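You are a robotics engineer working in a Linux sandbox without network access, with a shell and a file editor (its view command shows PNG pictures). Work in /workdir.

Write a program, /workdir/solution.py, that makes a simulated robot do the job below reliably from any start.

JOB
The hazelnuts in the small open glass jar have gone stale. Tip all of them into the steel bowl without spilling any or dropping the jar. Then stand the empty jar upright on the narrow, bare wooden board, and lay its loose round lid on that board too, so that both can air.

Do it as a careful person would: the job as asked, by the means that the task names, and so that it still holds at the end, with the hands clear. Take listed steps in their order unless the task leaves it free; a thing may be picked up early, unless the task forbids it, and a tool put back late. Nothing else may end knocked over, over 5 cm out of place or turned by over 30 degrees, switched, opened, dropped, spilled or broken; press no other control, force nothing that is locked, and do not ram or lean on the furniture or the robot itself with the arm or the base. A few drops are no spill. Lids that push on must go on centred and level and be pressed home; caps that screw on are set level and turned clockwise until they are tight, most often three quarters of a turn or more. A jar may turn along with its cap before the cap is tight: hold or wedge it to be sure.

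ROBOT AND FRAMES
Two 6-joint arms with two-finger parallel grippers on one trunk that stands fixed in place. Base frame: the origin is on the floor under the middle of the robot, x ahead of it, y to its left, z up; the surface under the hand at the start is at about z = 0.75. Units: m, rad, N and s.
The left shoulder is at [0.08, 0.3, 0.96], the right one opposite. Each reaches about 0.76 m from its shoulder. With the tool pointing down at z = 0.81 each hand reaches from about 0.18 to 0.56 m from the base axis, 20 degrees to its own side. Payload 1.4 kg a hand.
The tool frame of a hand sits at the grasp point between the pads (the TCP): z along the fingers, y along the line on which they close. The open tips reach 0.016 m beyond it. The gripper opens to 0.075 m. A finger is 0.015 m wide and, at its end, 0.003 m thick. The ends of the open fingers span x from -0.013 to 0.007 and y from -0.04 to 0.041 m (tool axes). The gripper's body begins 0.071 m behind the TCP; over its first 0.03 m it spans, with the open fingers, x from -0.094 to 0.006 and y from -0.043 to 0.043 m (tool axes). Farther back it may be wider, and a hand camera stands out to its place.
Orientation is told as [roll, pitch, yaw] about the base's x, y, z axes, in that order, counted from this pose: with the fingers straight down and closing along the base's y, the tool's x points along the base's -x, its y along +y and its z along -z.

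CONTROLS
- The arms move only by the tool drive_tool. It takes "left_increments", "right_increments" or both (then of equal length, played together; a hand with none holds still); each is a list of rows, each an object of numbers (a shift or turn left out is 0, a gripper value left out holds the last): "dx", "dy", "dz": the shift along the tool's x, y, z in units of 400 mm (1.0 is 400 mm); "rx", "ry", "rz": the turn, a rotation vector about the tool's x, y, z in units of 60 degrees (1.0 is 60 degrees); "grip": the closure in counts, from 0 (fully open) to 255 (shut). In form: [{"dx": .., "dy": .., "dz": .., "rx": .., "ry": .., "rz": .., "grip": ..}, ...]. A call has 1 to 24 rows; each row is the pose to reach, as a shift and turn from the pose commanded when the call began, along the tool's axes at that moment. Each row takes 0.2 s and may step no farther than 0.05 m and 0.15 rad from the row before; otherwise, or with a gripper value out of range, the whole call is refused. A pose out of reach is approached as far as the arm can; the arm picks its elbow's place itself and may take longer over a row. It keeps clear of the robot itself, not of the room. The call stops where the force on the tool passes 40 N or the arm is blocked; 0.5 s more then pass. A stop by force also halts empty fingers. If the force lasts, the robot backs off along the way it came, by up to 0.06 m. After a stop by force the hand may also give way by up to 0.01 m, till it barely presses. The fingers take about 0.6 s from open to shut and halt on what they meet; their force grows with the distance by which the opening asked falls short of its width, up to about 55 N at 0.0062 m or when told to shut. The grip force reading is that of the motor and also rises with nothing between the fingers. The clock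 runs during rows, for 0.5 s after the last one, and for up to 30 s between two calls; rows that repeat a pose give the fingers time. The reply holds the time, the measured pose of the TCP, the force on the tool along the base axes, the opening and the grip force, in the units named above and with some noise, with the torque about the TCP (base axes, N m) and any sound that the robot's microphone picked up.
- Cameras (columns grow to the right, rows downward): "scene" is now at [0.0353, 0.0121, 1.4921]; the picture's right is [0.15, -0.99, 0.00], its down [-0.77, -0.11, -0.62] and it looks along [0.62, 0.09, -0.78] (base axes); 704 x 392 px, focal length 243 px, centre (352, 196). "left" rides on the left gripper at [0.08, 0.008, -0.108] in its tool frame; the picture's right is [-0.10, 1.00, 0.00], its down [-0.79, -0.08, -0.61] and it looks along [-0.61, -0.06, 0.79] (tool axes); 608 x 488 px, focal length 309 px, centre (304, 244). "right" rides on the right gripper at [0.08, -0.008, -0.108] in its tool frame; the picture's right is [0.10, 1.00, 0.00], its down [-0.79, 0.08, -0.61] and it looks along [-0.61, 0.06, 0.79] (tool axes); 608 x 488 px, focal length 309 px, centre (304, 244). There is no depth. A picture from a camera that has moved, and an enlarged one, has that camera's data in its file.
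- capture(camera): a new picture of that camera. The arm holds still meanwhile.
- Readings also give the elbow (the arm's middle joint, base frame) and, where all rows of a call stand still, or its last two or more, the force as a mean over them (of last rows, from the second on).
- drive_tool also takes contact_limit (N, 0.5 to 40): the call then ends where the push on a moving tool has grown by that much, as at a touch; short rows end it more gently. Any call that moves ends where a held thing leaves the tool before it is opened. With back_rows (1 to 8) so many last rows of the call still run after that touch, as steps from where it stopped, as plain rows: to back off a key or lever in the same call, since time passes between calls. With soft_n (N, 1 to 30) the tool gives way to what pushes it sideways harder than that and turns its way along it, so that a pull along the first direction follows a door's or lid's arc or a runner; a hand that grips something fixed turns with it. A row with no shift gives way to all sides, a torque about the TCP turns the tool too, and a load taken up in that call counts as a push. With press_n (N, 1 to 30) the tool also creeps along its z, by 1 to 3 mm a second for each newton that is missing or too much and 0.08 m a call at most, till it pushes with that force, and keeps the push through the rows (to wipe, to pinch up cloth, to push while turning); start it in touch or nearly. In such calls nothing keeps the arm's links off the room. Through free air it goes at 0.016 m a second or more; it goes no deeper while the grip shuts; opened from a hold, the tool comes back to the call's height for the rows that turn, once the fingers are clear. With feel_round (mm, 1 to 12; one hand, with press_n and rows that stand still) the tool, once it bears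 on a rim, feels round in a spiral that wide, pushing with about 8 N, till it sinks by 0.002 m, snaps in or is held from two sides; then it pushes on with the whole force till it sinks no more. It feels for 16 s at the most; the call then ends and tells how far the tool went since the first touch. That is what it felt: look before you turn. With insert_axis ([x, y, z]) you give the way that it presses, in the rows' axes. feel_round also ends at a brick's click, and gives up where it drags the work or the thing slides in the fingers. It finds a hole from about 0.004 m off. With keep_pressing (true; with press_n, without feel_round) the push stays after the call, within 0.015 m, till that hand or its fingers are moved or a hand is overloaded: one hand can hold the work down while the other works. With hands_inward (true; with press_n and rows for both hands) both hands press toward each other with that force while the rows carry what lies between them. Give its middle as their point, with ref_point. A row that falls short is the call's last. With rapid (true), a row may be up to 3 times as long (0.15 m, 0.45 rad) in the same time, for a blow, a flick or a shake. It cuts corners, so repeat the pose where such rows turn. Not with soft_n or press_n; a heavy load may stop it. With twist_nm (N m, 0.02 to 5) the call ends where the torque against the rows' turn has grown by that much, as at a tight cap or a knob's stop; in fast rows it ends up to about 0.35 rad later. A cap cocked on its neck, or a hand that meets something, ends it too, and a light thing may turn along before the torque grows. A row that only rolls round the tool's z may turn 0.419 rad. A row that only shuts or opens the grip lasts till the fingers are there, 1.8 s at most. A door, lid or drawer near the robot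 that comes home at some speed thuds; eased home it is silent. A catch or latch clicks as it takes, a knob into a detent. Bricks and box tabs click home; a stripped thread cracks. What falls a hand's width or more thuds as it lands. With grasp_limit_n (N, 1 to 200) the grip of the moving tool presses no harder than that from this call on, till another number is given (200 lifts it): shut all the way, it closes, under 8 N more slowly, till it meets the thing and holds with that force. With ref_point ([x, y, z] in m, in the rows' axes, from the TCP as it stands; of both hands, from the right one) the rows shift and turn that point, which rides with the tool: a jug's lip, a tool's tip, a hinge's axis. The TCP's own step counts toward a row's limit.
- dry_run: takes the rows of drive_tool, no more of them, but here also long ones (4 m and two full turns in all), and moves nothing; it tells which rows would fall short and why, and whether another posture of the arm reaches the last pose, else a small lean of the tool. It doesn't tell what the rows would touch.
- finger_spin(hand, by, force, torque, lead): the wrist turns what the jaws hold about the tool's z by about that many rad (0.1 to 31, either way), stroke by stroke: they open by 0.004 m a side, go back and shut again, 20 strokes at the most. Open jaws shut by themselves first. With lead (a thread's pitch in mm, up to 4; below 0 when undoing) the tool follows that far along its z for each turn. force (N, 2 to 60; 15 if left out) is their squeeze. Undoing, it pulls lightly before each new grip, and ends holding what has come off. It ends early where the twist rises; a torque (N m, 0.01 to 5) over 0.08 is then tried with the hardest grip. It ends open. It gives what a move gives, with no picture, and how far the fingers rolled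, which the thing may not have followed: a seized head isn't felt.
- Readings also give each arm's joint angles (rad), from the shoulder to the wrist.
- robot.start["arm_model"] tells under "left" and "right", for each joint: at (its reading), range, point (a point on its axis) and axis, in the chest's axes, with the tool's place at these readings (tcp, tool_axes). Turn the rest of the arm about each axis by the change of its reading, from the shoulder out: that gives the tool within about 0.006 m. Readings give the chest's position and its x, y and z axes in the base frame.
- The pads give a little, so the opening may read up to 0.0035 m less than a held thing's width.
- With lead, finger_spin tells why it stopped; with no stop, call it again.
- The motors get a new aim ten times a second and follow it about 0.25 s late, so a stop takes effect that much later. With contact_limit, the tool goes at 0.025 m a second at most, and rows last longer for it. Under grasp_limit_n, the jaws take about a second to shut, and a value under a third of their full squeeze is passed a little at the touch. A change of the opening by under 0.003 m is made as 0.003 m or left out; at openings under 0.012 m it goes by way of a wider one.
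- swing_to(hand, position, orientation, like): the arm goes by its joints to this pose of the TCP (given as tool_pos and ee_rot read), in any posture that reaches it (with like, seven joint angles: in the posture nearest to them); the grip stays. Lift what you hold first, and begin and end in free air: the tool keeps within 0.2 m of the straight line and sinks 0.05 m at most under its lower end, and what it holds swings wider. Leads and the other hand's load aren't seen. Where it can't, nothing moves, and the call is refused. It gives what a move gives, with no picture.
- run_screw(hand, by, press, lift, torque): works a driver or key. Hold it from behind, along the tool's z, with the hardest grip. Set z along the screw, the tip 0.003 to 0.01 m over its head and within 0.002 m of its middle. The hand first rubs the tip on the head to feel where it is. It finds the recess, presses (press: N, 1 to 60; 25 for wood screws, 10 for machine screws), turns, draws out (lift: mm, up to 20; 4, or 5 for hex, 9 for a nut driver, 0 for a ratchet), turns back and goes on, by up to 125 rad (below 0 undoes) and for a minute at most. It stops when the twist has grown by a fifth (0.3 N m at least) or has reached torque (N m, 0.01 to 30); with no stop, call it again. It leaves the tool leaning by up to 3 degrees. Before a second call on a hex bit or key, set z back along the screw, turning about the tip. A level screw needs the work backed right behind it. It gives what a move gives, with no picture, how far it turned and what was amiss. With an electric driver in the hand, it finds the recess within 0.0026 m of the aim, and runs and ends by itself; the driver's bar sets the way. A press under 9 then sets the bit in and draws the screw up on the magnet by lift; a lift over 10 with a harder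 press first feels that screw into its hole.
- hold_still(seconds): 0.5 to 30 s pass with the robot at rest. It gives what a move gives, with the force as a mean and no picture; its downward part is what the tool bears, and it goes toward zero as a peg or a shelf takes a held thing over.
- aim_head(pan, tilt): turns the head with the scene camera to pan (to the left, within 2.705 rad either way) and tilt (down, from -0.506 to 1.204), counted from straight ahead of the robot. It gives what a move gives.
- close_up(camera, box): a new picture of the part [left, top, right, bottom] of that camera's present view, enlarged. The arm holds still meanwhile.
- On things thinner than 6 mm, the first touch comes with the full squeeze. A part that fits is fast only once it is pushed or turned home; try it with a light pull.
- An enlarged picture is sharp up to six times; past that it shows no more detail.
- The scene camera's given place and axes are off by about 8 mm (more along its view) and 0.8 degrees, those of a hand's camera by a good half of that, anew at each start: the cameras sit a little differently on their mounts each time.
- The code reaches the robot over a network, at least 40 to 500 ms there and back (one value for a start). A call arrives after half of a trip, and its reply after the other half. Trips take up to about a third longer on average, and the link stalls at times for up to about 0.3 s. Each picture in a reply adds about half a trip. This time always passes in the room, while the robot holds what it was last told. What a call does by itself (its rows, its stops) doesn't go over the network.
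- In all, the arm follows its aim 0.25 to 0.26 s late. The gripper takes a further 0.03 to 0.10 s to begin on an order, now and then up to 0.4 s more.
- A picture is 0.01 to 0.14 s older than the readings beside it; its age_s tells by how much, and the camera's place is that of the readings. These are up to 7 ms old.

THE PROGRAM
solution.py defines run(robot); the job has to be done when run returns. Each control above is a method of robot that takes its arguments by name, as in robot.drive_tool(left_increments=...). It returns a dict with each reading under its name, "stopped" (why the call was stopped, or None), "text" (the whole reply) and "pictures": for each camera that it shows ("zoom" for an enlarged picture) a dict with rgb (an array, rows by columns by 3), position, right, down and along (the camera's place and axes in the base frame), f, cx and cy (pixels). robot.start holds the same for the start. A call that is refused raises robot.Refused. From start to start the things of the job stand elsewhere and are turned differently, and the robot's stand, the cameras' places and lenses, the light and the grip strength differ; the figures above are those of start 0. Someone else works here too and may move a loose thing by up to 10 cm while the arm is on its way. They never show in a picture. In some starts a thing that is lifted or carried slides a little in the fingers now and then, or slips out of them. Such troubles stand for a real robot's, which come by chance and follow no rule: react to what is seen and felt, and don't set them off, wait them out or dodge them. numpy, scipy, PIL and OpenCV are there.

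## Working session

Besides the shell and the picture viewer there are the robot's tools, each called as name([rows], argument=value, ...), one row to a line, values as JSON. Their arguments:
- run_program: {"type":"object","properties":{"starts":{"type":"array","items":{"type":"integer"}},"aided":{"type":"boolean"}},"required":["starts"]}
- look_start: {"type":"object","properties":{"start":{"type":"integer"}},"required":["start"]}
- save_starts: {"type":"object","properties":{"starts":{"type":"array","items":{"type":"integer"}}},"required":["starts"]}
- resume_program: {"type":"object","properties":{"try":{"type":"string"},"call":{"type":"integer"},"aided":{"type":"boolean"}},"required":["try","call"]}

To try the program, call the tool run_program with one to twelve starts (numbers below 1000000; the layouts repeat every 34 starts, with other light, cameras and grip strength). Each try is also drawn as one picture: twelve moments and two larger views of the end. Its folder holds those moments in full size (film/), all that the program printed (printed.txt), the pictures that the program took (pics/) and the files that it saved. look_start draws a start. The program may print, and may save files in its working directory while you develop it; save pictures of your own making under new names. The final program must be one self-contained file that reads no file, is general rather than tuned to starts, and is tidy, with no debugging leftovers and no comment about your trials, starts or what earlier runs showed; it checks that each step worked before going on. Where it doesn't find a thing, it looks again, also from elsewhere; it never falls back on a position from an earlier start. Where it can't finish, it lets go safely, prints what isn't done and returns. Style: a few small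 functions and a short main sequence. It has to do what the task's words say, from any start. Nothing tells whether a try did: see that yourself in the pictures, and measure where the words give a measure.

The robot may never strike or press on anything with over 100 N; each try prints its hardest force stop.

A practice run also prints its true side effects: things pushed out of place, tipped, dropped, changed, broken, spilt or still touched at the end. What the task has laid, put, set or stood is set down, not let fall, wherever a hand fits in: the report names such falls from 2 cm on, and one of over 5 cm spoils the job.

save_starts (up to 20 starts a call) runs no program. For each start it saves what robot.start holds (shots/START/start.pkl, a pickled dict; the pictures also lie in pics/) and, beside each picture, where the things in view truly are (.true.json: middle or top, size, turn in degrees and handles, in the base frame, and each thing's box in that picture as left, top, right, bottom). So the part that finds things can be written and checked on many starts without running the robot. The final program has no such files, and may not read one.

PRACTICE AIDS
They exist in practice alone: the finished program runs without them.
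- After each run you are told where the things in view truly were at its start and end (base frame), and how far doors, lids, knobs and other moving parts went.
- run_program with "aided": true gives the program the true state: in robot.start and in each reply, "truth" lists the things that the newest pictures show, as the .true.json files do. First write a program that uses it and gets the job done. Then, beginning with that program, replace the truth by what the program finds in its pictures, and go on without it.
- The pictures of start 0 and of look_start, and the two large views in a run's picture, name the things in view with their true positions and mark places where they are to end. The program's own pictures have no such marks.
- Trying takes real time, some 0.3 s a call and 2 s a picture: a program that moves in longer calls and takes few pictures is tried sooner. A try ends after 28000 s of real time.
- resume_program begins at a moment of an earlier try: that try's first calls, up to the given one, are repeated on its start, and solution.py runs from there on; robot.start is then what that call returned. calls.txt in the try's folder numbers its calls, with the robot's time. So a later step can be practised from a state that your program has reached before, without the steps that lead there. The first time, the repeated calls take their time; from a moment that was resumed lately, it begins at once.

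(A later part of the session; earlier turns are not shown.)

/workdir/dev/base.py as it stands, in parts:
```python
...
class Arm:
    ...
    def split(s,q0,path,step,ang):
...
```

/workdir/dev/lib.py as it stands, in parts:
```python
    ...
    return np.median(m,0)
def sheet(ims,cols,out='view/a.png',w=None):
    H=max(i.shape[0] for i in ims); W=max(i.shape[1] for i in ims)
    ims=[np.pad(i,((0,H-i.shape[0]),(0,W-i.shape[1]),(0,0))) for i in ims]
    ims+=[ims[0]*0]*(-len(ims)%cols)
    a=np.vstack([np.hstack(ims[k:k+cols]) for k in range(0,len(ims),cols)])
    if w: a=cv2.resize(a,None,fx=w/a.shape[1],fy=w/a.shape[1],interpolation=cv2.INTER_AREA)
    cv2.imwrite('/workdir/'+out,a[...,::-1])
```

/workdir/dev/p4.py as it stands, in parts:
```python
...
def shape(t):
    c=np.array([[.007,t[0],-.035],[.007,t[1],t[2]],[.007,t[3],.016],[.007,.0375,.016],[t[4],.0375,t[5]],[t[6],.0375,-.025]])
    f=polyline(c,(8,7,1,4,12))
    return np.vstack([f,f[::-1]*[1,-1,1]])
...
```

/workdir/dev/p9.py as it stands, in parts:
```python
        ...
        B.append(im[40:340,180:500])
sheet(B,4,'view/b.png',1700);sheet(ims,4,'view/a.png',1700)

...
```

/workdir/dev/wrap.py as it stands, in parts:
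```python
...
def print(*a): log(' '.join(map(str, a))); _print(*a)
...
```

run_program(starts=[113,127,132,135,102,103,104,105,106,107,108,109])

```text
start 113: the program ran to its end; ended at 327 s after 266 calls; force stops 0; side effects: none; picture: runs/027_start113/film.png
truly, at the start (base frame, m): hazelnuts jar middle [0.371, 0.025, 0.807], turned -165.0 degrees; mixing bowl middle [0.687, 0.061, 0.801], turned -28.0 degrees; serving board middle [0.506, -0.201, 0.756], turned -90.0 degrees; lid middle [0.264, -0.052, 0.757], turned 135.0 degrees
truly, at the end (base frame, m): hazelnuts jar middle [0.512, -0.255, 0.819], turned 153.0 degrees; mixing bowl middle [0.687, 0.061, 0.801], turned -28.0 degrees; serving board middle [0.506, -0.201, 0.756], turned -90.0 degrees; lid middle [0.506, -0.134, 0.769], turned 123.0 degrees
Done: the hazelnuts are in the bowl, and the jar and its lid are on the board.

start 127: the program ran to its end; ended at 297 s after 276 calls; force stops 0; side effects: none; picture: runs/027_start127/film.png
truly, at the start (base frame, m): hazelnuts jar middle [0.487, 0.042, 0.807], turned 104.0 degrees; mixing bowl middle [0.767, 0.168, 0.801], turned -45.0 degrees; serving board middle [0.509, -0.218, 0.756], turned 161.0 degrees; lid middle [0.33, -0.117, 0.757], turned 135.0 degrees
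truly, at the end (base frame, m): hazelnuts jar middle [0.443, -0.191, 0.819], turned 81.0 degrees; mixing bowl middle [0.767, 0.168, 0.801], turned -45.0 degrees; serving board middle [0.509, -0.218, 0.756], turned 161.0 degrees; lid middle [0.568, -0.236, 0.769], turned 81.0 degrees
Done: the hazelnuts are in the bowl, and the jar and its lid are on the board.

start 132: the program ran to its end; ended at 287 s after 251 calls; force stops 0; side effects: none; picture: runs/027_start132/film.png
truly, at the start (base frame, m): hazelnuts jar middle [0.549, 0.015, 0.807], turned 13.0 degrees; mixing bowl middle [0.554, 0.218, 0.801], turned 174.0 degrees; serving board middle [0.717, -0.124, 0.756], turned -92.0 degrees; lid middle [0.538, -0.15, 0.757], turned -180.0 degrees
truly, at the end (base frame, m): hazelnuts jar middle [0.718, -0.059, 0.819], turned -4.0 degrees; mixing bowl middle [0.554, 0.218, 0.801], turned 174.0 degrees; serving board middle [0.717, -0.124, 0.756], turned -92.0 degrees; lid middle [0.705, -0.198, 0.769], turned 168.0 degrees
Done: the hazelnuts are in the bowl, and the jar and its lid are on the board.

start 135: the program ran to its end; ended at 310 s after 281 calls; force stops 0; side effects: none; picture: runs/027_start135/film.png
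truly, at the start (base frame, m): hazelnuts jar middle [0.371, 0.172, 0.807], turned 126.0 degrees; mixing bowl middle [0.587, 0.191, 0.801], turned -8.0 degrees; serving board middle [0.643, -0.093, 0.756], turned 165.0 degrees; lid middle [0.38, -0.148, 0.757], turned -180.0 degrees
truly, at the end (base frame, m): hazelnuts jar middle [0.69, -0.094, 0.819], turned 117.0 degrees; mixing bowl middle [0.587, 0.191, 0.801], turned -8.0 degrees; serving board middle [0.643, -0.093, 0.756], turned 165.0 degrees; lid middle [0.575, -0.075, 0.769], turned 161.0 degrees
Done: the hazelnuts are in the bowl, and the jar and its lid are on the board.

start 102: the program ran to its end; ended at 269 s after 251 calls; force stops 0; side effects: none; picture: runs/027_start102/film.png
truly, at the start (base frame, m): hazelnuts jar middle [0.454, 0.004, 0.807], turned 56.0 degrees; mixing bowl middle [0.624, 0.182, 0.801], turned -139.0 degrees; serving board middle [0.487, -0.261, 0.756], turned -114.0 degrees; lid middle [0.257, -0.116, 0.757], turned 135.0 degrees
truly, at the end (base frame, m): hazelnuts jar middle [0.465, -0.315, 0.819], turned 13.0 degrees; mixing bowl middle [0.624, 0.182, 0.801], turned -139.0 degrees; serving board middle [0.487, -0.261, 0.756], turned -114.0 degrees; lid middle [0.513, -0.201, 0.769], turned 93.0 degrees
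Done: the hazelnuts are in the bowl, and the jar and its lid are on the board.

start 103: the program ran to its end; ended at 315 s after 237 calls; force stops 0; side effects: none; picture: runs/027_start103/film.png
truly, at the start (base frame, m): hazelnuts jar middle [0.496, -0.013, 0.807], turned -110.0 degrees; mixing bowl middle [0.573, 0.222, 0.801], turned 87.0 degrees; serving board middle [0.664, -0.235, 0.756], turned -91.0 degrees; lid middle [0.48, -0.205, 0.757], turned -180.0 degrees
truly, at the end (base frame, m): hazelnuts jar middle [0.649, -0.295, 0.819], turned -145.0 degrees; mixing bowl middle [0.573, 0.222, 0.801], turned 87.0 degrees; serving board middle [0.664, -0.235, 0.756], turned -91.0 degrees; lid middle [0.664, -0.175, 0.769], turned 168.0 degrees
Done: the hazelnuts are in the bowl, and the jar and its lid are on the board.

start 104: the program ran to its end; ended at 201 s after 173 calls; force stops 0; side effects: none; picture: runs/027_start104/film.png
truly, at the start (base frame, m): hazelnuts jar middle [0.325, 0.146, 0.807], turned -37.0 degrees; mixing bowl middle [0.486, 0.478, 0.801], turned -135.0 degrees; serving board middle [0.501, -0.054, 0.756], turned 90.0 degrees; lid middle [0.33, -0.034, 0.757], turned -180.0 degrees
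truly, at the end (base frame, m): hazelnuts jar middle [0.502, 0.015, 0.819], turned -40.0 degrees; mixing bowl middle [0.486, 0.478, 0.801], turned -135.0 degrees; serving board middle [0.501, -0.054, 0.756], turned 90.0 degrees; lid middle [0.491, -0.122, 0.769], turned 83.0 degrees
Done: the hazelnuts are in the bowl, and the jar and its lid are on the board.

start 105: the program ran to its end; ended at 319 s after 239 calls; force stops 0; side effects: none; picture: runs/027_start105/film.png
truly, at the start (base frame, m): hazelnuts jar middle [0.436, 0.035, 0.807], turned 42.0 degrees; mixing bowl middle [0.646, 0.18, 0.801], turned 117.0 degrees; serving board middle [0.52, -0.236, 0.756], turned -165.0 degrees; lid middle [0.238, -0.097, 0.757], turned 135.0 degrees
truly, at the end (base frame, m): hazelnuts jar middle [0.562, -0.22, 0.819], turned 6.0 degrees; mixing bowl middle [0.646, 0.18, 0.801], turned 117.0 degrees; serving board middle [0.52, -0.236, 0.756], turned -165.0 degrees; lid middle [0.456, -0.249, 0.769], turned 10.0 degrees
Done: the hazelnuts are in the bowl, and the jar and its lid are on the board.

start 106: the program ran to its end; ended at 278 s after 232 calls; force stops 0; side effects: none; picture: runs/027_start106/film.png
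truly, at the start (base frame, m): hazelnuts jar middle [0.472, -0.205, 0.807], turned 83.0 degrees; mixing bowl middle [0.527, 0.19, 0.801], turned -71.0 degrees; serving board middle [0.658, -0.249, 0.756], turned -12.0 degrees; lid middle [0.48, -0.31, 0.757], turned -180.0 degrees
truly, at the end (base frame, m): hazelnuts jar middle [0.595, -0.237, 0.819], turned 79.0 degrees; mixing bowl middle [0.527, 0.19, 0.801], turned -71.0 degrees; serving board middle [0.658, -0.249, 0.756], turned -12.0 degrees; lid middle [0.709, -0.266, 0.769], turned -163.0 degrees
Done: the hazelnuts are in the bowl, and the jar and its lid are on the board.

start 107: the program ran to its end; ended at 300 s after 276 calls; force stops 0; side effects: none; picture: runs/027_start107/film.png
truly, at the start (base frame, m): hazelnuts jar middle [0.481, -0.095, 0.807], turned 57.0 degrees; mixing bowl middle [0.6, 0.113, 0.801], turned -175.0 degrees; serving board middle [0.694, -0.145, 0.756], turned 101.0 degrees; lid middle [0.43, -0.297, 0.757], turned -180.0 degrees
truly, at the end (base frame, m): hazelnuts jar middle [0.68, -0.084, 0.819], turned 53.0 degrees; mixing bowl middle [0.6, 0.113, 0.801], turned -175.0 degrees; serving board middle [0.694, -0.145, 0.756], turned 101.0 degrees; lid middle [0.699, -0.226, 0.769], turned -175.0 degrees
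Trouble: the left hand cannot get at the jar.
Done: the hazelnuts are in the bowl, and the jar and its lid are on the board.

start 108: the program ran to its end; ended at 202 s after 183 calls; force stops 0; side effects: none; picture: runs/027_start108/film.png
truly, at the start (base frame, m): hazelnuts jar middle [0.312, 0.139, 0.807], turned -13.0 degrees; mixing bowl middle [0.558, 0.358, 0.801], turned -74.0 degrees; serving board middle [0.585, -0.024, 0.756], turned 22.0 degrees; lid middle [0.33, -0.046, 0.757], turned -180.0 degrees
truly, at the end (base frame, m): hazelnuts jar middle [0.524, -0.047, 0.819], turned -17.0 degrees; mixing bowl middle [0.558, 0.358, 0.801], turned -73.0 degrees; serving board middle [0.585, -0.024, 0.756], turned 22.0 degrees; lid middle [0.636, -0.004, 0.769], turned -180.0 degrees
Done: the hazelnuts are in the bowl, and the jar and its lid are on the board.

start 109: the program ran to its end; ended at 297 s after 249 calls; force stops 0; side effects: none; picture: runs/027_start109/film.png
truly, at the start (base frame, m): hazelnuts jar middle [0.547, -0.025, 0.807], turned 115.0 degrees; mixing bowl middle [0.639, 0.24, 0.801], turned 68.0 degrees; serving board middle [0.402, -0.216, 0.756], turned 5.0 degrees; lid middle [0.298, -0.086, 0.757], turned 135.0 degrees
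truly, at the end (base frame, m): hazelnuts jar middle [0.47, -0.209, 0.819], turned 95.0 degrees; mixing bowl middle [0.639, 0.24, 0.801], turned 68.0 degrees; serving board middle [0.402, -0.216, 0.756], turned 5.0 degrees; lid middle [0.353, -0.218, 0.769], turned 105.0 degrees
Done: the hazelnuts are in the bowl, and the jar and its lid are on the board.
```

```bash
cd /workdir && cat > dev/margins.py <<'EOF'
import sys,re,numpy as np
for line in sys.stdin:
    s,*v=line.split(); jx,jy,bx,by,yaw,lx,ly=map(float,v); u=np.array([np.cos(np.radians(yaw)),np.sin(np.radians(yaw))]); w=np.array([-u[1],u[0]])
    f=lambda x,y,r:'along %3.0f across %3.0f'%((.12-abs(np.array([x-bx,y-by])@u)-r)*1e3,(.05-abs(np.array([x-bx,y-by])@w)-r)*1e3)
    print(s,'jar',f(jx,jy,.034),'| lid',f(lx,ly,.0286),'| gap %.0f'%((np.hypot(jx-lx,jy-ly)-.063)*1e3))
EOF
python dev/margins.py <<'EOF'
113 0.512 -0.255 0.506 -0.201 -90 0.506 -0.134
127 0.443 -0.191 0.509 -0.218 161 0.568 -0.236
132 0.718 -0.059 0.717 -0.124 -92 0.705 -0.198
135 0.69 -0.094 0.643 -0.093 165 0.575 -0.075
102 0.465 -0.315 0.487 -0.261 -114 0.513 -0.201
103 0.649 -0.295 0.664 -0.235 -91 0.664 -0.175
104 0.502 0.015 0.501 -0.054 90 0.491 -0.122
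105 0.562 -0.22 0.52 -0.236 -165 0.456 -0.249
106 0.595 -0.237 0.658 -0.249 -12 0.709 -0.266
107 0.68 -0.084 0.694 -0.145 101 0.699 -0.226
108 0.524 -0.047 0.585 -0.024 22 0.636 -0.004
109 0.47 -0.209 0.402 -0.216 5 0.353 -0.218
EOF
ls runs/027_start107 runs/027_start107/film; ls runs/027_start107/pics | head -80 | tr '\n' ' '; head -30 runs/027_start107/calls.txt
```

```text
113 jar along  32 across  10 | lid along  24 across  21 | gap 58
127 jar along  15 across  12 | lid along  30 across  19 | gap 70
132 jar along  21 across  15 | lid along  17 across  12 | gap 77
135 jar along  40 across   5 | lid along  21 across  21 | gap 54
102 jar along  28 across  14 | lid along  26 across  21 | gap 61
103 jar along  26 across   2 | lid along  31 across  20 | gap 58
104 jar along  17 across  15 | lid along  23 across  11 | gap 74
105 jar along  41 across  11 | lid along  26 across  17 | gap 47
106 jar along  22 across  15 | lid along  38 across  15 | gap 55
107 jar along  23 across  14 | lid along  11 across  11 | gap 80
108 jar along  21 across  14 | lid along  37 across  21 | gap 57
109 jar along  18 across  15 | lid along  42 across  19 | gap 54
runs/027_start107:
calls.txt
film
film.png
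pics
printed.txt
solution.py

runs/027_start107/film:
00_0s.png
01_12s.png
02_43s.png
03_63s.png
04_81s.png
05_98s.png
06_122s.png
07_143s.png
08_168s.png
09_203s.png
10_259s.png
11_300s.png
000_left.json 000_left.png 000_right.json 000_right.png 000_scene.json 000_scene.png 002_scene.json 002_scene.png 011_zoom.json 011_zoom.png 012_zoom.json 012_zoom.png 013_zoom.json 013_zoom.png 014_zoom.json 014_zoom.png 015_zoom.json 015_zoom.png 017_zoom.json 017_zoom.png 021_left.json 021_left.png 023_left.json 023_left.png 029_zoom.json 029_zoom.png 030_zoom.json 030_zoom.png 031_zoom.json 031_zoom.png 032_zoom.json 032_zoom.png 033_zoom.json 033_zoom.png 038_right.json 038_right.png 041_right.json 041_right.png 046_right.json 046_right.png 048_right.json 048_right.png 053_right.json 053_right.png 057_right.json 057_right.png 092_right.json 092_right.png 148_right.json 148_right.png 197_zoom.json 197_zoom.png 214_zoom.json 214_zoom.png 215_zoom.json 215_zoom.png 216_zoom.json 216_zoom.png 217_zoom.json 217_zoom.png 218_zoom.json 218_zoom.png 222_right.json 222_right.png 224_right.json 224_right.png 228_right.json 228_right.png 233_right.json 233_right.png 247_zoom.json 247_zoom.png 262_zoom.json 262_zoom.png 263_zoom.json 263_zoom.png 264_zoom.json 264_zoom.png 265_zoom.json 265_zoom.png 1 1.4 s aim_head
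2 1.4 s capture
3 2.3 s drive_tool
4 6.1 s drive_tool
5 6.9 s swing_to
6 7.7 s drive_tool
7 11.5 s drive_tool
8 12.3 s swing_to
9 12.4 s close_up
10 13.6 s close_up
11 14.8 s close_up
12 15.9 s close_up
13 18.5 s close_up
14 19.0 s close_up
15 25.1 s drive_tool
16 26.2 s hold_still
17 26.3 s capture
18 28.2 s hold_still
19 28.3 s capture
20 29.8 s drive_tool
21 35.0 s drive_tool
22 35.8 s swing_to
23 36.6 s drive_tool
24 36.7 s close_up
25 37.1 s close_up
26 37.5 s close_up
27 37.8 s close_up
28 38.3 s close_up
29 42.9 s drive_tool
30 46.5 s drive_tool
```

View /workdir/runs/027_start107/film.png

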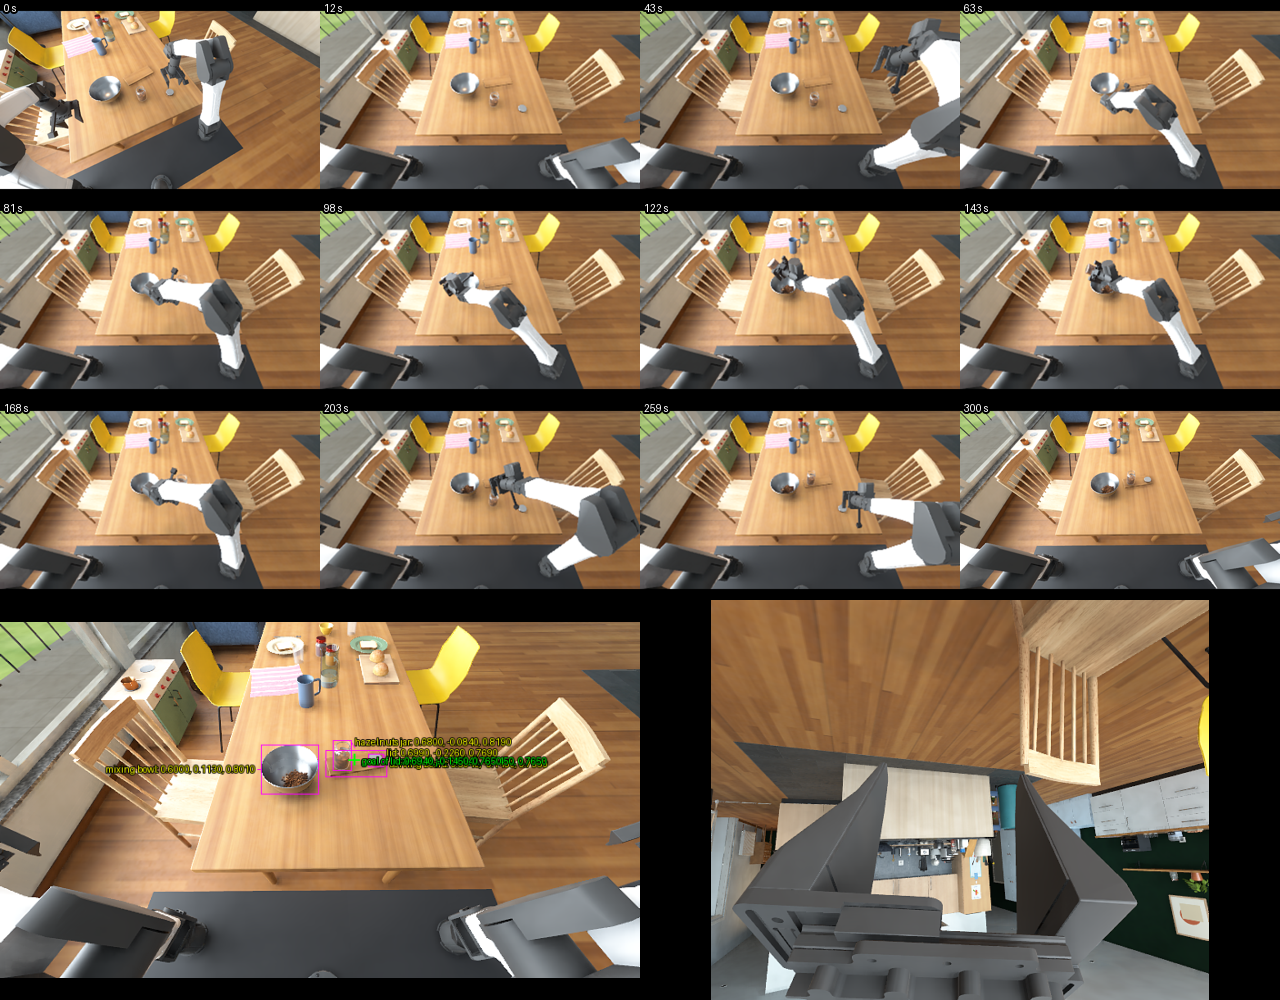

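```bash
cd /workdir && cat > dev/verify.py <<'EOF'
import sys,glob,json,cv2,numpy as np
def sheet(ims,cols,out):
    ims+=[ims[0]*0]*(-len(ims)%cols); cv2.imwrite(out,np.vstack([np.hstack(ims[k:k+cols]) for k in range(0,len(ims),cols)]))
A=[];B=[]
for d in sorted(glob.glob(f'runs/{sys.argv[1]}_start*')):
    J=sorted(glob.glob(d+'/pics/*.json')); tag=d.split('start')[1]
    hand=[(json.load(open(f)),f) for f in J if f.endswith(('left.json','right.json'))]
    j,f=max(reversed(hand),key=lambda h:round(h[0]['along'][2],1))
    im=cv2.imread(f[:-4]+'png'); im=cv2.resize(im[60:420,120:490],(320,312),interpolation=cv2.INTER_AREA)
    cv2.putText(im,tag,(4,20),0,.7,(0,255,0),2); A.append(im)
    Z=[f for f in J if f.endswith('zoom.json')][-5:]
    a,b=[cv2.imread(Z[k][:-4]+'png') for k in (0,1)]
    h,w=a.shape[:2]; cut=lambda i,r:cv2.resize(i[max(h//2-r+15,0):h//2+r+15,w//2-r:w//2+r],(210,210),interpolation=cv2.INTER_CUBIC)
    im=np.hstack([cut(a,80),cut(b,130)]); cv2.putText(im,tag,(4,20),0,.7,(0,255,0),2); B.append(im)
sheet(A,4,'view/a.png'); sheet(B,3,'view/b.png')
EOF
cat runs/027_start107/pics/148_right.json | head -c 600; python dev/verify.py 027
```

```text
{"position": [0.5505, 0.0336, 0.9209], "right": [-0.6592, 0.6972, -0.2816], "down": [-0.6619, -0.3603, 0.6573], "along": [0.3568, 0.6197, 0.699], "f": 309.1, "cx": 304.0, "cy": 244.0, "age_s": 0.073}
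```

View /workdir/view/a.png

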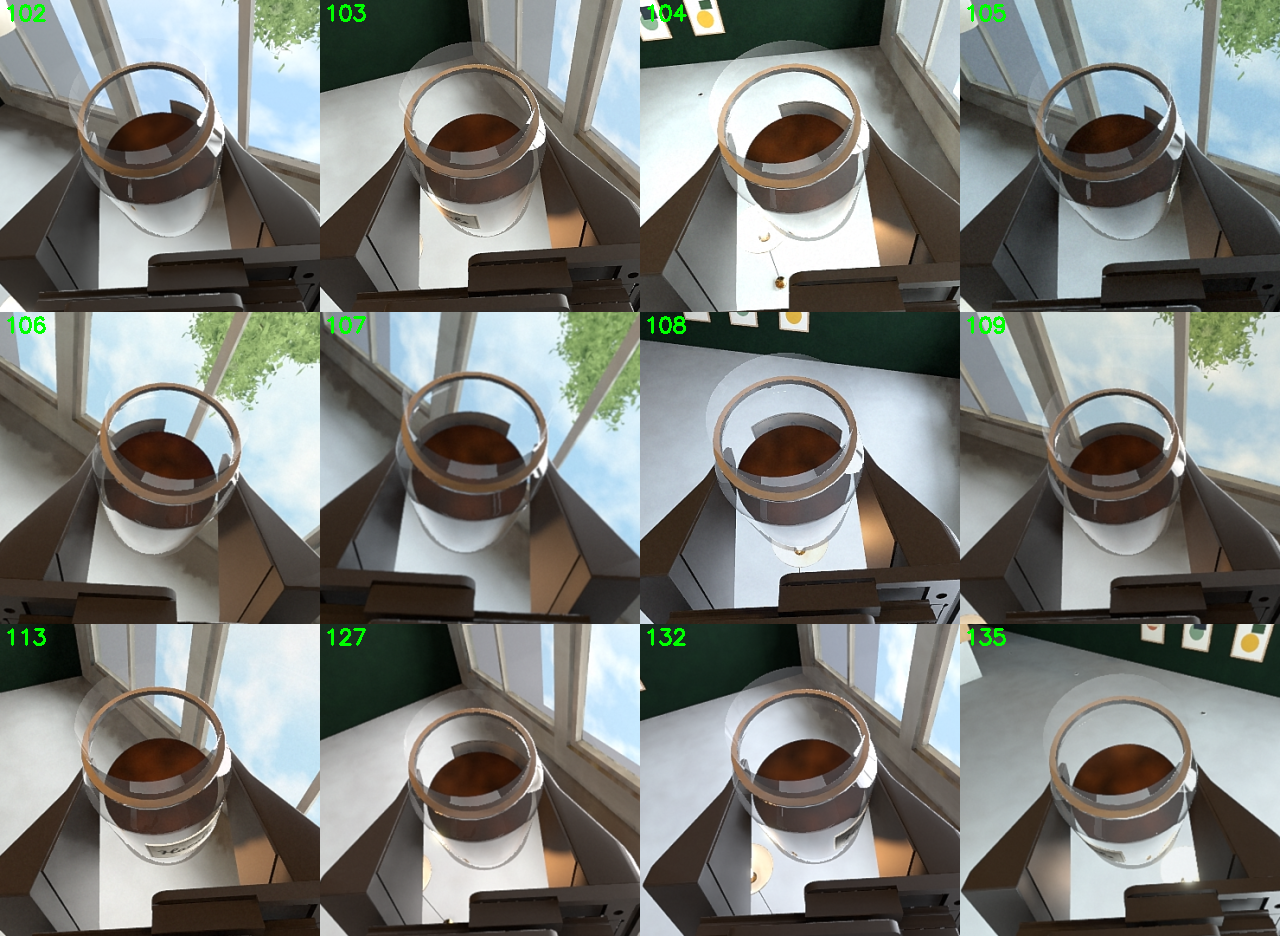

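View /workdir/view/b.png

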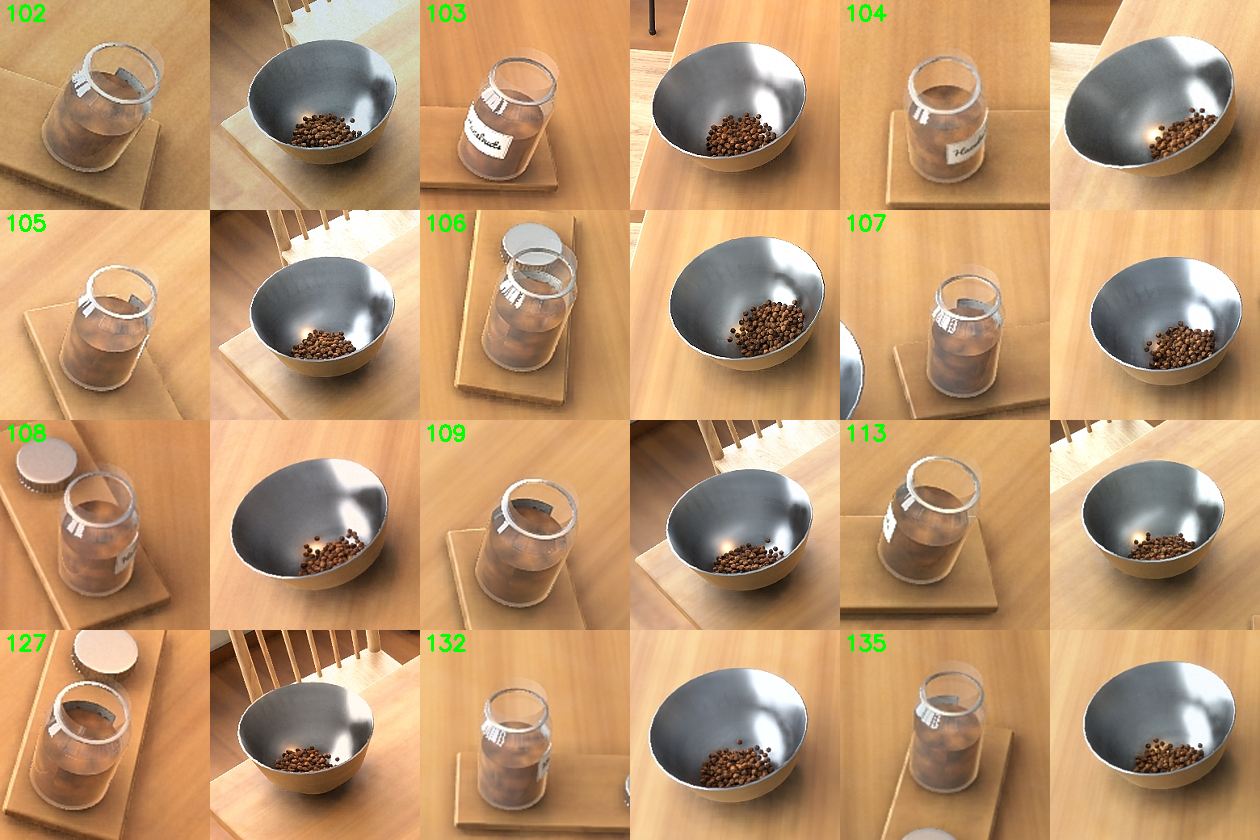

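run_program(starts=[110,111,112,114,115,116,117,118,119,120,121])

```text
start 110: the program ran to its end; ended at 356 s after 284 calls; force stops 0; side effects: none; picture: runs/028_start110/film.png
truly, at the start (base frame, m): hazelnuts jar middle [0.648, 0.067, 0.807], turned -179.0 degrees; mixing bowl middle [0.546, 0.254, 0.801], turned 2.0 degrees; serving board middle [0.739, -0.142, 0.756], turned -128.0 degrees; lid middle [0.508, -0.15, 0.757], turned -180.0 degrees
truly, at the end (base frame, m): hazelnuts jar middle [0.759, -0.117, 0.819], turned 140.0 degrees; mixing bowl middle [0.546, 0.254, 0.801], turned 2.0 degrees; serving board middle [0.739, -0.142, 0.756], turned -128.0 degrees; lid middle [0.695, -0.185, 0.769], turned -175.0 degrees
Done: the hazelnuts are in the bowl, and the jar and its lid are on the board.

start 111: the program ran to its end; ended at 345 s after 320 calls; force stops 0; side effects: none; picture: runs/028_start111/film.png
truly, at the start (base frame, m): hazelnuts jar middle [0.593, -0.008, 0.807], turned 134.0 degrees; mixing bowl middle [0.666, 0.31, 0.801], turned -32.0 degrees; serving board middle [0.552, -0.203, 0.756], turned -7.0 degrees; lid middle [0.397, 0.001, 0.757], turned 135.0 degrees
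truly, at the end (base frame, m): hazelnuts jar middle [0.607, -0.202, 0.819], turned 120.0 degrees; mixing bowl middle [0.666, 0.31, 0.801], turned -32.0 degrees; serving board middle [0.552, -0.203, 0.756], turned -8.0 degrees; lid middle [0.49, -0.189, 0.769], turned 105.0 degrees
Done: the hazelnuts are in the bowl, and the jar and its lid are on the board.

start 112: the program ran to its end; ended at 346 s after 358 calls; force stops 0; side effects: none; picture: runs/028_start112/film.png
truly, at the start (base frame, m): hazelnuts jar middle [0.584, -0.015, 0.807], turned -28.0 degrees; mixing bowl middle [0.635, 0.201, 0.801], turned -16.0 degrees; serving board middle [0.602, -0.212, 0.756], turned 134.0 degrees; lid middle [0.429, -0.25, 0.757], turned -180.0 degrees
truly, at the end (base frame, m): hazelnuts jar middle [0.636, -0.246, 0.819], turned -55.0 degrees; mixing bowl middle [0.635, 0.201, 0.801], turned -16.0 degrees; serving board middle [0.602, -0.212, 0.756], turned 134.0 degrees; lid middle [0.556, -0.166, 0.769], turned 150.0 degrees
Done: the hazelnuts are in the bowl, and the jar and its lid are on the board.

start 114: the program ran to its end; ended at 321 s after 303 calls; force stops 0; side effects: none; picture: runs/028_start114/film.png
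truly, at the start (base frame, m): hazelnuts jar middle [0.439, 0.062, 0.807], turned -103.0 degrees; mixing bowl middle [0.695, 0.08, 0.801], turned 136.0 degrees; serving board middle [0.453, -0.273, 0.756], turned -123.0 degrees; lid middle [0.296, -0.154, 0.757], turned 135.0 degrees
truly, at the end (base frame, m): hazelnuts jar middle [0.415, -0.315, 0.819], turned -123.0 degrees; mixing bowl middle [0.695, 0.08, 0.801], turned 136.0 degrees; serving board middle [0.453, -0.273, 0.756], turned -123.0 degrees; lid middle [0.478, -0.216, 0.769], turned 117.0 degrees
Trouble: the fingers did not close on the jar.
Done: the hazelnuts are in the bowl, and the jar and its lid are on the board.

start 115: the program ran to its end; ended at 338 s after 274 calls; force stops 0; side effects: none; picture: runs/028_start115/film.png
truly, at the start (base frame, m): hazelnuts jar middle [0.513, -0.049, 0.807], turned -74.0 degrees; mixing bowl middle [0.701, 0.303, 0.801], turned -176.0 degrees; serving board middle [0.73, -0.145, 0.756], turned 90.0 degrees; lid middle [0.544, -0.15, 0.757], turned -180.0 degrees
truly, at the end (base frame, m): hazelnuts jar middle [0.73, -0.075, 0.819], turned -85.0 degrees; mixing bowl middle [0.701, 0.303, 0.801], turned -176.0 degrees; serving board middle [0.73, -0.145, 0.756], turned 90.0 degrees; lid middle [0.727, -0.203, 0.769], turned 168.0 degrees
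Done: the hazelnuts are in the bowl, and the jar and its lid are on the board.

start 116: the program ran to its end; ended at 288 s after 236 calls; force stops 0; side effects: none; picture: runs/028_start116/film.png
truly, at the start (base frame, m): hazelnuts jar middle [0.356, 0.089, 0.807], turned 6.0 degrees; mixing bowl middle [0.629, 0.18, 0.801], turned -37.0 degrees; serving board middle [0.552, -0.213, 0.756], turned 133.0 degrees; lid middle [0.303, -0.091, 0.757], turned 135.0 degrees
truly, at the end (base frame, m): hazelnuts jar middle [0.599, -0.252, 0.819], turned -42.0 degrees; mixing bowl middle [0.629, 0.18, 0.801], turned -37.0 degrees; serving board middle [0.552, -0.213, 0.756], turned 133.0 degrees; lid middle [0.519, -0.179, 0.769], turned 50.0 degrees
Done: the hazelnuts are in the bowl, and the jar and its lid are on the board.

start 117: the program ran to its end; ended at 288 s after 270 calls; force stops 0; side effects: none; picture: runs/028_start117/film.png
truly, at the start (base frame, m): hazelnuts jar middle [0.528, -0.048, 0.807], turned -132.0 degrees; mixing bowl middle [0.65, 0.178, 0.801], turned -106.0 degrees; serving board middle [0.706, -0.316, 0.756], turned 84.0 degrees; lid middle [0.48, -0.319, 0.757], turned -180.0 degrees
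truly, at the end (base frame, m): hazelnuts jar middle [0.713, -0.246, 0.819], turned -157.0 degrees; mixing bowl middle [0.65, 0.178, 0.801], turned -106.0 degrees; serving board middle [0.706, -0.316, 0.756], turned 84.0 degrees; lid middle [0.695, -0.377, 0.769], turned 174.0 degrees
Trouble: the left hand cannot get at the jar.
Done: the hazelnuts are in the bowl, and the jar and its lid are on the board.

start 118: the program ran to its end; ended at 380 s after 265 calls; force stops 0; side effects: none; picture: runs/028_start118/film.png
truly, at the start (base frame, m): hazelnuts jar middle [0.509, -0.066, 0.807], turned -91.0 degrees; mixing bowl middle [0.63, 0.131, 0.801], turned -41.0 degrees; serving board middle [0.757, -0.166, 0.756], turned 88.0 degrees; lid middle [0.541, -0.3, 0.757], turned -180.0 degrees
truly, at the end (base frame, m): hazelnuts jar middle [0.762, -0.114, 0.819], turned -104.0 degrees; mixing bowl middle [0.63, 0.131, 0.801], turned -41.0 degrees; serving board middle [0.757, -0.166, 0.756], turned 88.0 degrees; lid middle [0.74, -0.244, 0.769], turned -174.0 degrees
Done: the hazelnuts are in the bowl, and the jar and its lid are on the board.

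start 119: the program ran to its end; ended at 271 s after 268 calls; force stops 0; side effects: none; picture: runs/028_start119/film.png
truly, at the start (base frame, m): hazelnuts jar middle [0.393, 0.033, 0.807], turned 67.0 degrees; mixing bowl middle [0.609, 0.132, 0.801], turned -129.0 degrees; serving board middle [0.376, -0.238, 0.756], turned 74.0 degrees; lid middle [0.274, -0.062, 0.757], turned 135.0 degrees
truly, at the end (base frame, m): hazelnuts jar middle [0.392, -0.178, 0.819], turned 44.0 degrees; mixing bowl middle [0.609, 0.132, 0.801], turned -129.0 degrees; serving board middle [0.376, -0.238, 0.756], turned 74.0 degrees; lid middle [0.358, -0.294, 0.769], turned 14.0 degrees
Done: the hazelnuts are in the bowl, and the jar and its lid are on the board.

start 120: the program ran to its end; ended at 299 s after 257 calls; force stops 0; side effects: none; picture: runs/028_start120/film.png
truly, at the start (base frame, m): hazelnuts jar middle [0.409, 0.084, 0.807], turned 166.0 degrees; mixing bowl middle [0.803, 0.074, 0.801], turned 161.0 degrees; serving board middle [0.628, -0.232, 0.756], turned -149.0 degrees; lid middle [0.332, -0.135, 0.757], turned 135.0 degrees
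truly, at the end (base frame, m): hazelnuts jar middle [0.662, -0.205, 0.819], turned 132.0 degrees; mixing bowl middle [0.803, 0.074, 0.801], turned 161.0 degrees; serving board middle [0.628, -0.232, 0.756], turned -149.0 degrees; lid middle [0.569, -0.265, 0.769], turned 117.0 degrees
Done: the hazelnuts are in the bowl, and the jar and its lid are on the board.

start 121: the program ran to its end; ended at 277 s after 246 calls; force stops 0; side effects: none; picture: runs/028_start121/film.png
truly, at the start (base frame, m): hazelnuts jar middle [0.494, -0.336, 0.807], turned -34.0 degrees; mixing bowl middle [0.552, 0.049, 0.801], turned 66.0 degrees; serving board middle [0.69, -0.419, 0.756], turned 38.0 degrees; lid middle [0.43, -0.446, 0.757], turned -180.0 degrees
truly, at the end (base frame, m): hazelnuts jar middle [0.715, -0.395, 0.819], turned -33.0 degrees; mixing bowl middle [0.552, 0.049, 0.801], turned 66.0 degrees; serving board middle [0.69, -0.419, 0.756], turned 38.0 degrees; lid middle [0.635, -0.458, 0.769], turned -143.0 degrees
Done: the hazelnuts are in the bowl, and the jar and its lid are on the board.
```

run_program(starts=[122,123,124,125,126,128,129,130,131,133,134])

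```text
start 122: the program ran to its end; ended at 274 s after 239 calls; force stops 0; side effects: none; picture: runs/029_start122/film.png
truly, at the start (base frame, m): hazelnuts jar middle [0.474, 0.101, 0.807], turned 161.0 degrees; mixing bowl middle [0.626, 0.327, 0.801], turned 39.0 degrees; serving board middle [0.68, 0.01, 0.756], turned -36.0 degrees; lid middle [0.43, -0.173, 0.757], turned -180.0 degrees
truly, at the end (base frame, m): hazelnuts jar middle [0.682, 0.015, 0.819], turned 160.0 degrees; mixing bowl middle [0.626, 0.327, 0.801], turned 39.0 degrees; serving board middle [0.68, 0.01, 0.756], turned -37.0 degrees; lid middle [0.611, 0.053, 0.769], turned -150.0 degrees
Done: the hazelnuts are in the bowl, and the jar and its lid are on the board.

start 123: the program ran to its end; ended at 339 s after 267 calls; force stops 0; side effects: none; picture: runs/029_start123/film.png
truly, at the start (base frame, m): hazelnuts jar middle [0.521, 0.012, 0.807], turned -142.0 degrees; mixing bowl middle [0.622, 0.253, 0.801], turned 154.0 degrees; serving board middle [0.757, -0.182, 0.756], turned 158.0 degrees; lid middle [0.579, -0.2, 0.757], turned -180.0 degrees
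truly, at the end (base frame, m): hazelnuts jar middle [0.767, -0.184, 0.819], turned -162.0 degrees; mixing bowl middle [0.622, 0.253, 0.801], turned 154.0 degrees; serving board middle [0.757, -0.182, 0.756], turned 158.0 degrees; lid middle [0.679, -0.163, 0.769], turned 174.0 degrees
Done: the hazelnuts are in the bowl, and the jar and its lid are on the board.

start 124: the program ran to its end; ended at 765 s after 571 calls; force stops 0; side effects: none; picture: runs/029_start124/film.png
truly, at the start (base frame, m): hazelnuts jar middle [0.484, -0.062, 0.807], turned -71.0 degrees; mixing bowl middle [0.575, 0.2, 0.801], turned 166.0 degrees; serving board middle [0.671, -0.136, 0.756], turned 34.0 degrees; lid middle [0.48, -0.196, 0.757], turned -180.0 degrees
truly, at the end (base frame, m): hazelnuts jar middle [0.484, -0.053, 0.807], turned -82.0 degrees; mixing bowl middle [0.575, 0.2, 0.801], turned 166.0 degrees; serving board middle [0.671, -0.136, 0.756], turned 34.0 degrees; lid middle [0.48, -0.196, 0.757], turned -180.0 degrees
Trouble: hazelnuts are stuck in the jar.
Trouble: hazelnuts are stuck in the jar.
Trouble: hazelnuts are stuck in the jar.
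Trouble: hazelnuts are stuck in the jar.
Trouble: hazelnuts are stuck in the jar.
Not done: tipping the hazelnuts into the bowl, putting the jar on the board, putting the lid on the board.

start 125: the program ran to its end; ended at 401 s after 321 calls; force stops 0; side effects: none; picture: runs/029_start125/film.png
truly, at the start (base frame, m): hazelnuts jar middle [0.696, -0.042, 0.807], turned -168.0 degrees; mixing bowl middle [0.622, 0.213, 0.801], turned 141.0 degrees; serving board middle [0.782, -0.233, 0.756], turned 166.0 degrees; lid middle [0.578, -0.2, 0.757], turned -180.0 degrees
truly, at the end (base frame, m): hazelnuts jar middle [0.792, -0.233, 0.819], turned 172.0 degrees; mixing bowl middle [0.622, 0.213, 0.801], turned 142.0 degrees; serving board middle [0.782, -0.233, 0.756], turned 166.0 degrees; lid middle [0.698, -0.221, 0.769], turned 174.0 degrees
Done: the hazelnuts are in the bowl, and the jar and its lid are on the board.

start 126: the program ran to its end; ended at 275 s after 249 calls; force stops 0; side effects: none; picture: runs/029_start126/film.png
truly, at the start (base frame, m): hazelnuts jar middle [0.511, -0.027, 0.807], turned -110.0 degrees; mixing bowl middle [0.62, 0.161, 0.801], turned 75.0 degrees; serving board middle [0.734, -0.283, 0.756], turned -79.0 degrees; lid middle [0.599, -0.25, 0.757], turned -180.0 degrees
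truly, at the end (base frame, m): hazelnuts jar middle [0.746, -0.346, 0.819], turned -144.0 degrees; mixing bowl middle [0.62, 0.161, 0.801], turned 75.0 degrees; serving board middle [0.734, -0.283, 0.756], turned -80.0 degrees; lid middle [0.706, -0.208, 0.769], turned 180.0 degrees
Done: the hazelnuts are in the bowl, and the jar and its lid are on the board.

start 128: the program ran to its end; ended at 327 s after 260 calls; force stops 0; side effects: none; picture: runs/029_start128/film.png
truly, at the start (base frame, m): hazelnuts jar middle [0.432, 0.181, 0.807], turned -172.0 degrees; mixing bowl middle [0.61, 0.321, 0.801], turned 99.0 degrees; serving board middle [0.666, -0.028, 0.756], turned 23.0 degrees; lid middle [0.443, -0.15, 0.757], turned -180.0 degrees
truly, at the end (base frame, m): hazelnuts jar middle [0.708, -0.005, 0.819], turned 157.0 degrees; mixing bowl middle [0.61, 0.321, 0.801], turned 99.0 degrees; serving board middle [0.666, -0.028, 0.756], turned 23.0 degrees; lid middle [0.606, -0.055, 0.769], turned 179.0 degrees
Done: the hazelnuts are in the bowl, and the jar and its lid are on the board.

start 129: the program ran to its end; ended at 287 s after 233 calls; force stops 0; side effects: none; picture: runs/029_start129/film.png
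truly, at the start (base frame, m): hazelnuts jar middle [0.544, 0.091, 0.807], turned 126.0 degrees; mixing bowl middle [0.531, 0.309, 0.801], turned 157.0 degrees; serving board middle [0.598, -0.189, 0.756], turned -64.0 degrees; lid middle [0.42, -0.15, 0.757], turned -180.0 degrees
truly, at the end (base frame, m): hazelnuts jar middle [0.634, -0.241, 0.819], turned 93.0 degrees; mixing bowl middle [0.531, 0.309, 0.801], turned 157.0 degrees; serving board middle [0.598, -0.189, 0.756], turned -64.0 degrees; lid middle [0.571, -0.131, 0.769], turned 126.0 degrees
Done: the hazelnuts are in the bowl, and the jar and its lid are on the board.

start 130: the program ran to its end; ended at 423 s after 317 calls; force stops 0; side effects: none; picture: runs/029_start130/film.png
truly, at the start (base frame, m): hazelnuts jar middle [0.584, -0.199, 0.807], turned 88.0 degrees; mixing bowl middle [0.7, 0.181, 0.801], turned -91.0 degrees; serving board middle [0.79, -0.271, 0.756], turned -155.0 degrees; lid middle [0.53, -0.311, 0.757], turned -180.0 degrees
truly, at the end (base frame, m): hazelnuts jar middle [0.79, -0.259, 0.819], turned 85.0 degrees; mixing bowl middle [0.7, 0.181, 0.801], turned -91.0 degrees; serving board middle [0.79, -0.271, 0.756], turned -155.0 degrees; lid middle [0.719, -0.296, 0.769], turned 180.0 degrees
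Done: the hazelnuts are in the bowl, and the jar and its lid are on the board.

start 131: the program ran to its end; ended at 296 s after 278 calls; force stops 0; side effects: none; picture: runs/029_start131/film.png
truly, at the start (base frame, m): hazelnuts jar middle [0.398, 0.135, 0.807], turned 44.0 degrees; mixing bowl middle [0.702, 0.286, 0.801], turned -165.0 degrees; serving board middle [0.74, -0.167, 0.756], turned 170.0 degrees; lid middle [0.479, -0.15, 0.757], turned -180.0 degrees
truly, at the end (base frame, m): hazelnuts jar middle [0.762, -0.172, 0.819], turned 2.0 degrees; mixing bowl middle [0.702, 0.286, 0.801], turned -165.0 degrees; serving board middle [0.74, -0.167, 0.756], turned 170.0 degrees; lid middle [0.684, -0.154, 0.769], turned 167.0 degrees
Done: the hazelnuts are in the bowl, and the jar and its lid are on the board.

start 133: the program ran to its end; ended at 274 s after 269 calls; force stops 0; side effects: none; picture: runs/029_start133/film.png
truly, at the start (base frame, m): hazelnuts jar middle [0.491, -0.081, 0.807], turned 162.0 degrees; mixing bowl middle [0.628, 0.168, 0.801], turned 148.0 degrees; serving board middle [0.731, -0.308, 0.756], turned -76.0 degrees; lid middle [0.48, -0.338, 0.757], turned -180.0 degrees
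truly, at the end (base frame, m): hazelnuts jar middle [0.751, -0.37, 0.819], turned 130.0 degrees; mixing bowl middle [0.628, 0.168, 0.801], turned 148.0 degrees; serving board middle [0.731, -0.308, 0.756], turned -76.0 degrees; lid middle [0.703, -0.23, 0.769], turned -168.0 degrees
Done: the hazelnuts are in the bowl, and the jar and its lid are on the board.

start 134: the program ran to its end; ended at 311 s after 238 calls; force stops 0; side effects: none; picture: runs/029_start134/film.png
truly, at the start (base frame, m): hazelnuts jar middle [0.356, 0.04, 0.807], turned -165.0 degrees; mixing bowl middle [0.618, 0.232, 0.801], turned 163.0 degrees; serving board middle [0.53, -0.24, 0.756], turned 143.0 degrees; lid middle [0.3, -0.088, 0.757], turned 135.0 degrees
truly, at the end (base frame, m): hazelnuts jar middle [0.561, -0.269, 0.819], turned 153.0 degrees; mixing bowl middle [0.618, 0.232, 0.801], turned 163.0 degrees; serving board middle [0.53, -0.24, 0.756], turned 143.0 degrees; lid middle [0.473, -0.201, 0.769], turned 63.0 degrees
Done: the hazelnuts are in the bowl, and the jar and its lid are on the board.
```

```bash
cd /workdir && cat > dev/inv.py <<'EOF'
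import sys,glob,json,cv2,numpy as np
d=sys.argv[1]; A=[]
for f in sorted(glob.glob(d+'/pics/*.json')):
    j=json.load(open(f))
    if f.endswith(('left.json','right.json')) and j['along'][2]>0.3:
        im=cv2.imread(f[:-4]+'png'); im=cv2.resize(im[60:420,120:490],(320,312),interpolation=cv2.INTER_AREA); cv2.putText(im,f.split('/')[-1][:-5],(4,20),0,.7,(0,255,0),2); A.append(im)
print(len(A)); A=A[:8]; A+=[A[0]*0]*(-len(A)%4); cv2.imwrite('view/a.png',np.vstack([np.hstack(A[k:k+4]) for k in range(0,len(A),4)]))
EOF
python dev/inv.py runs/029_start124
```

```text
20
```

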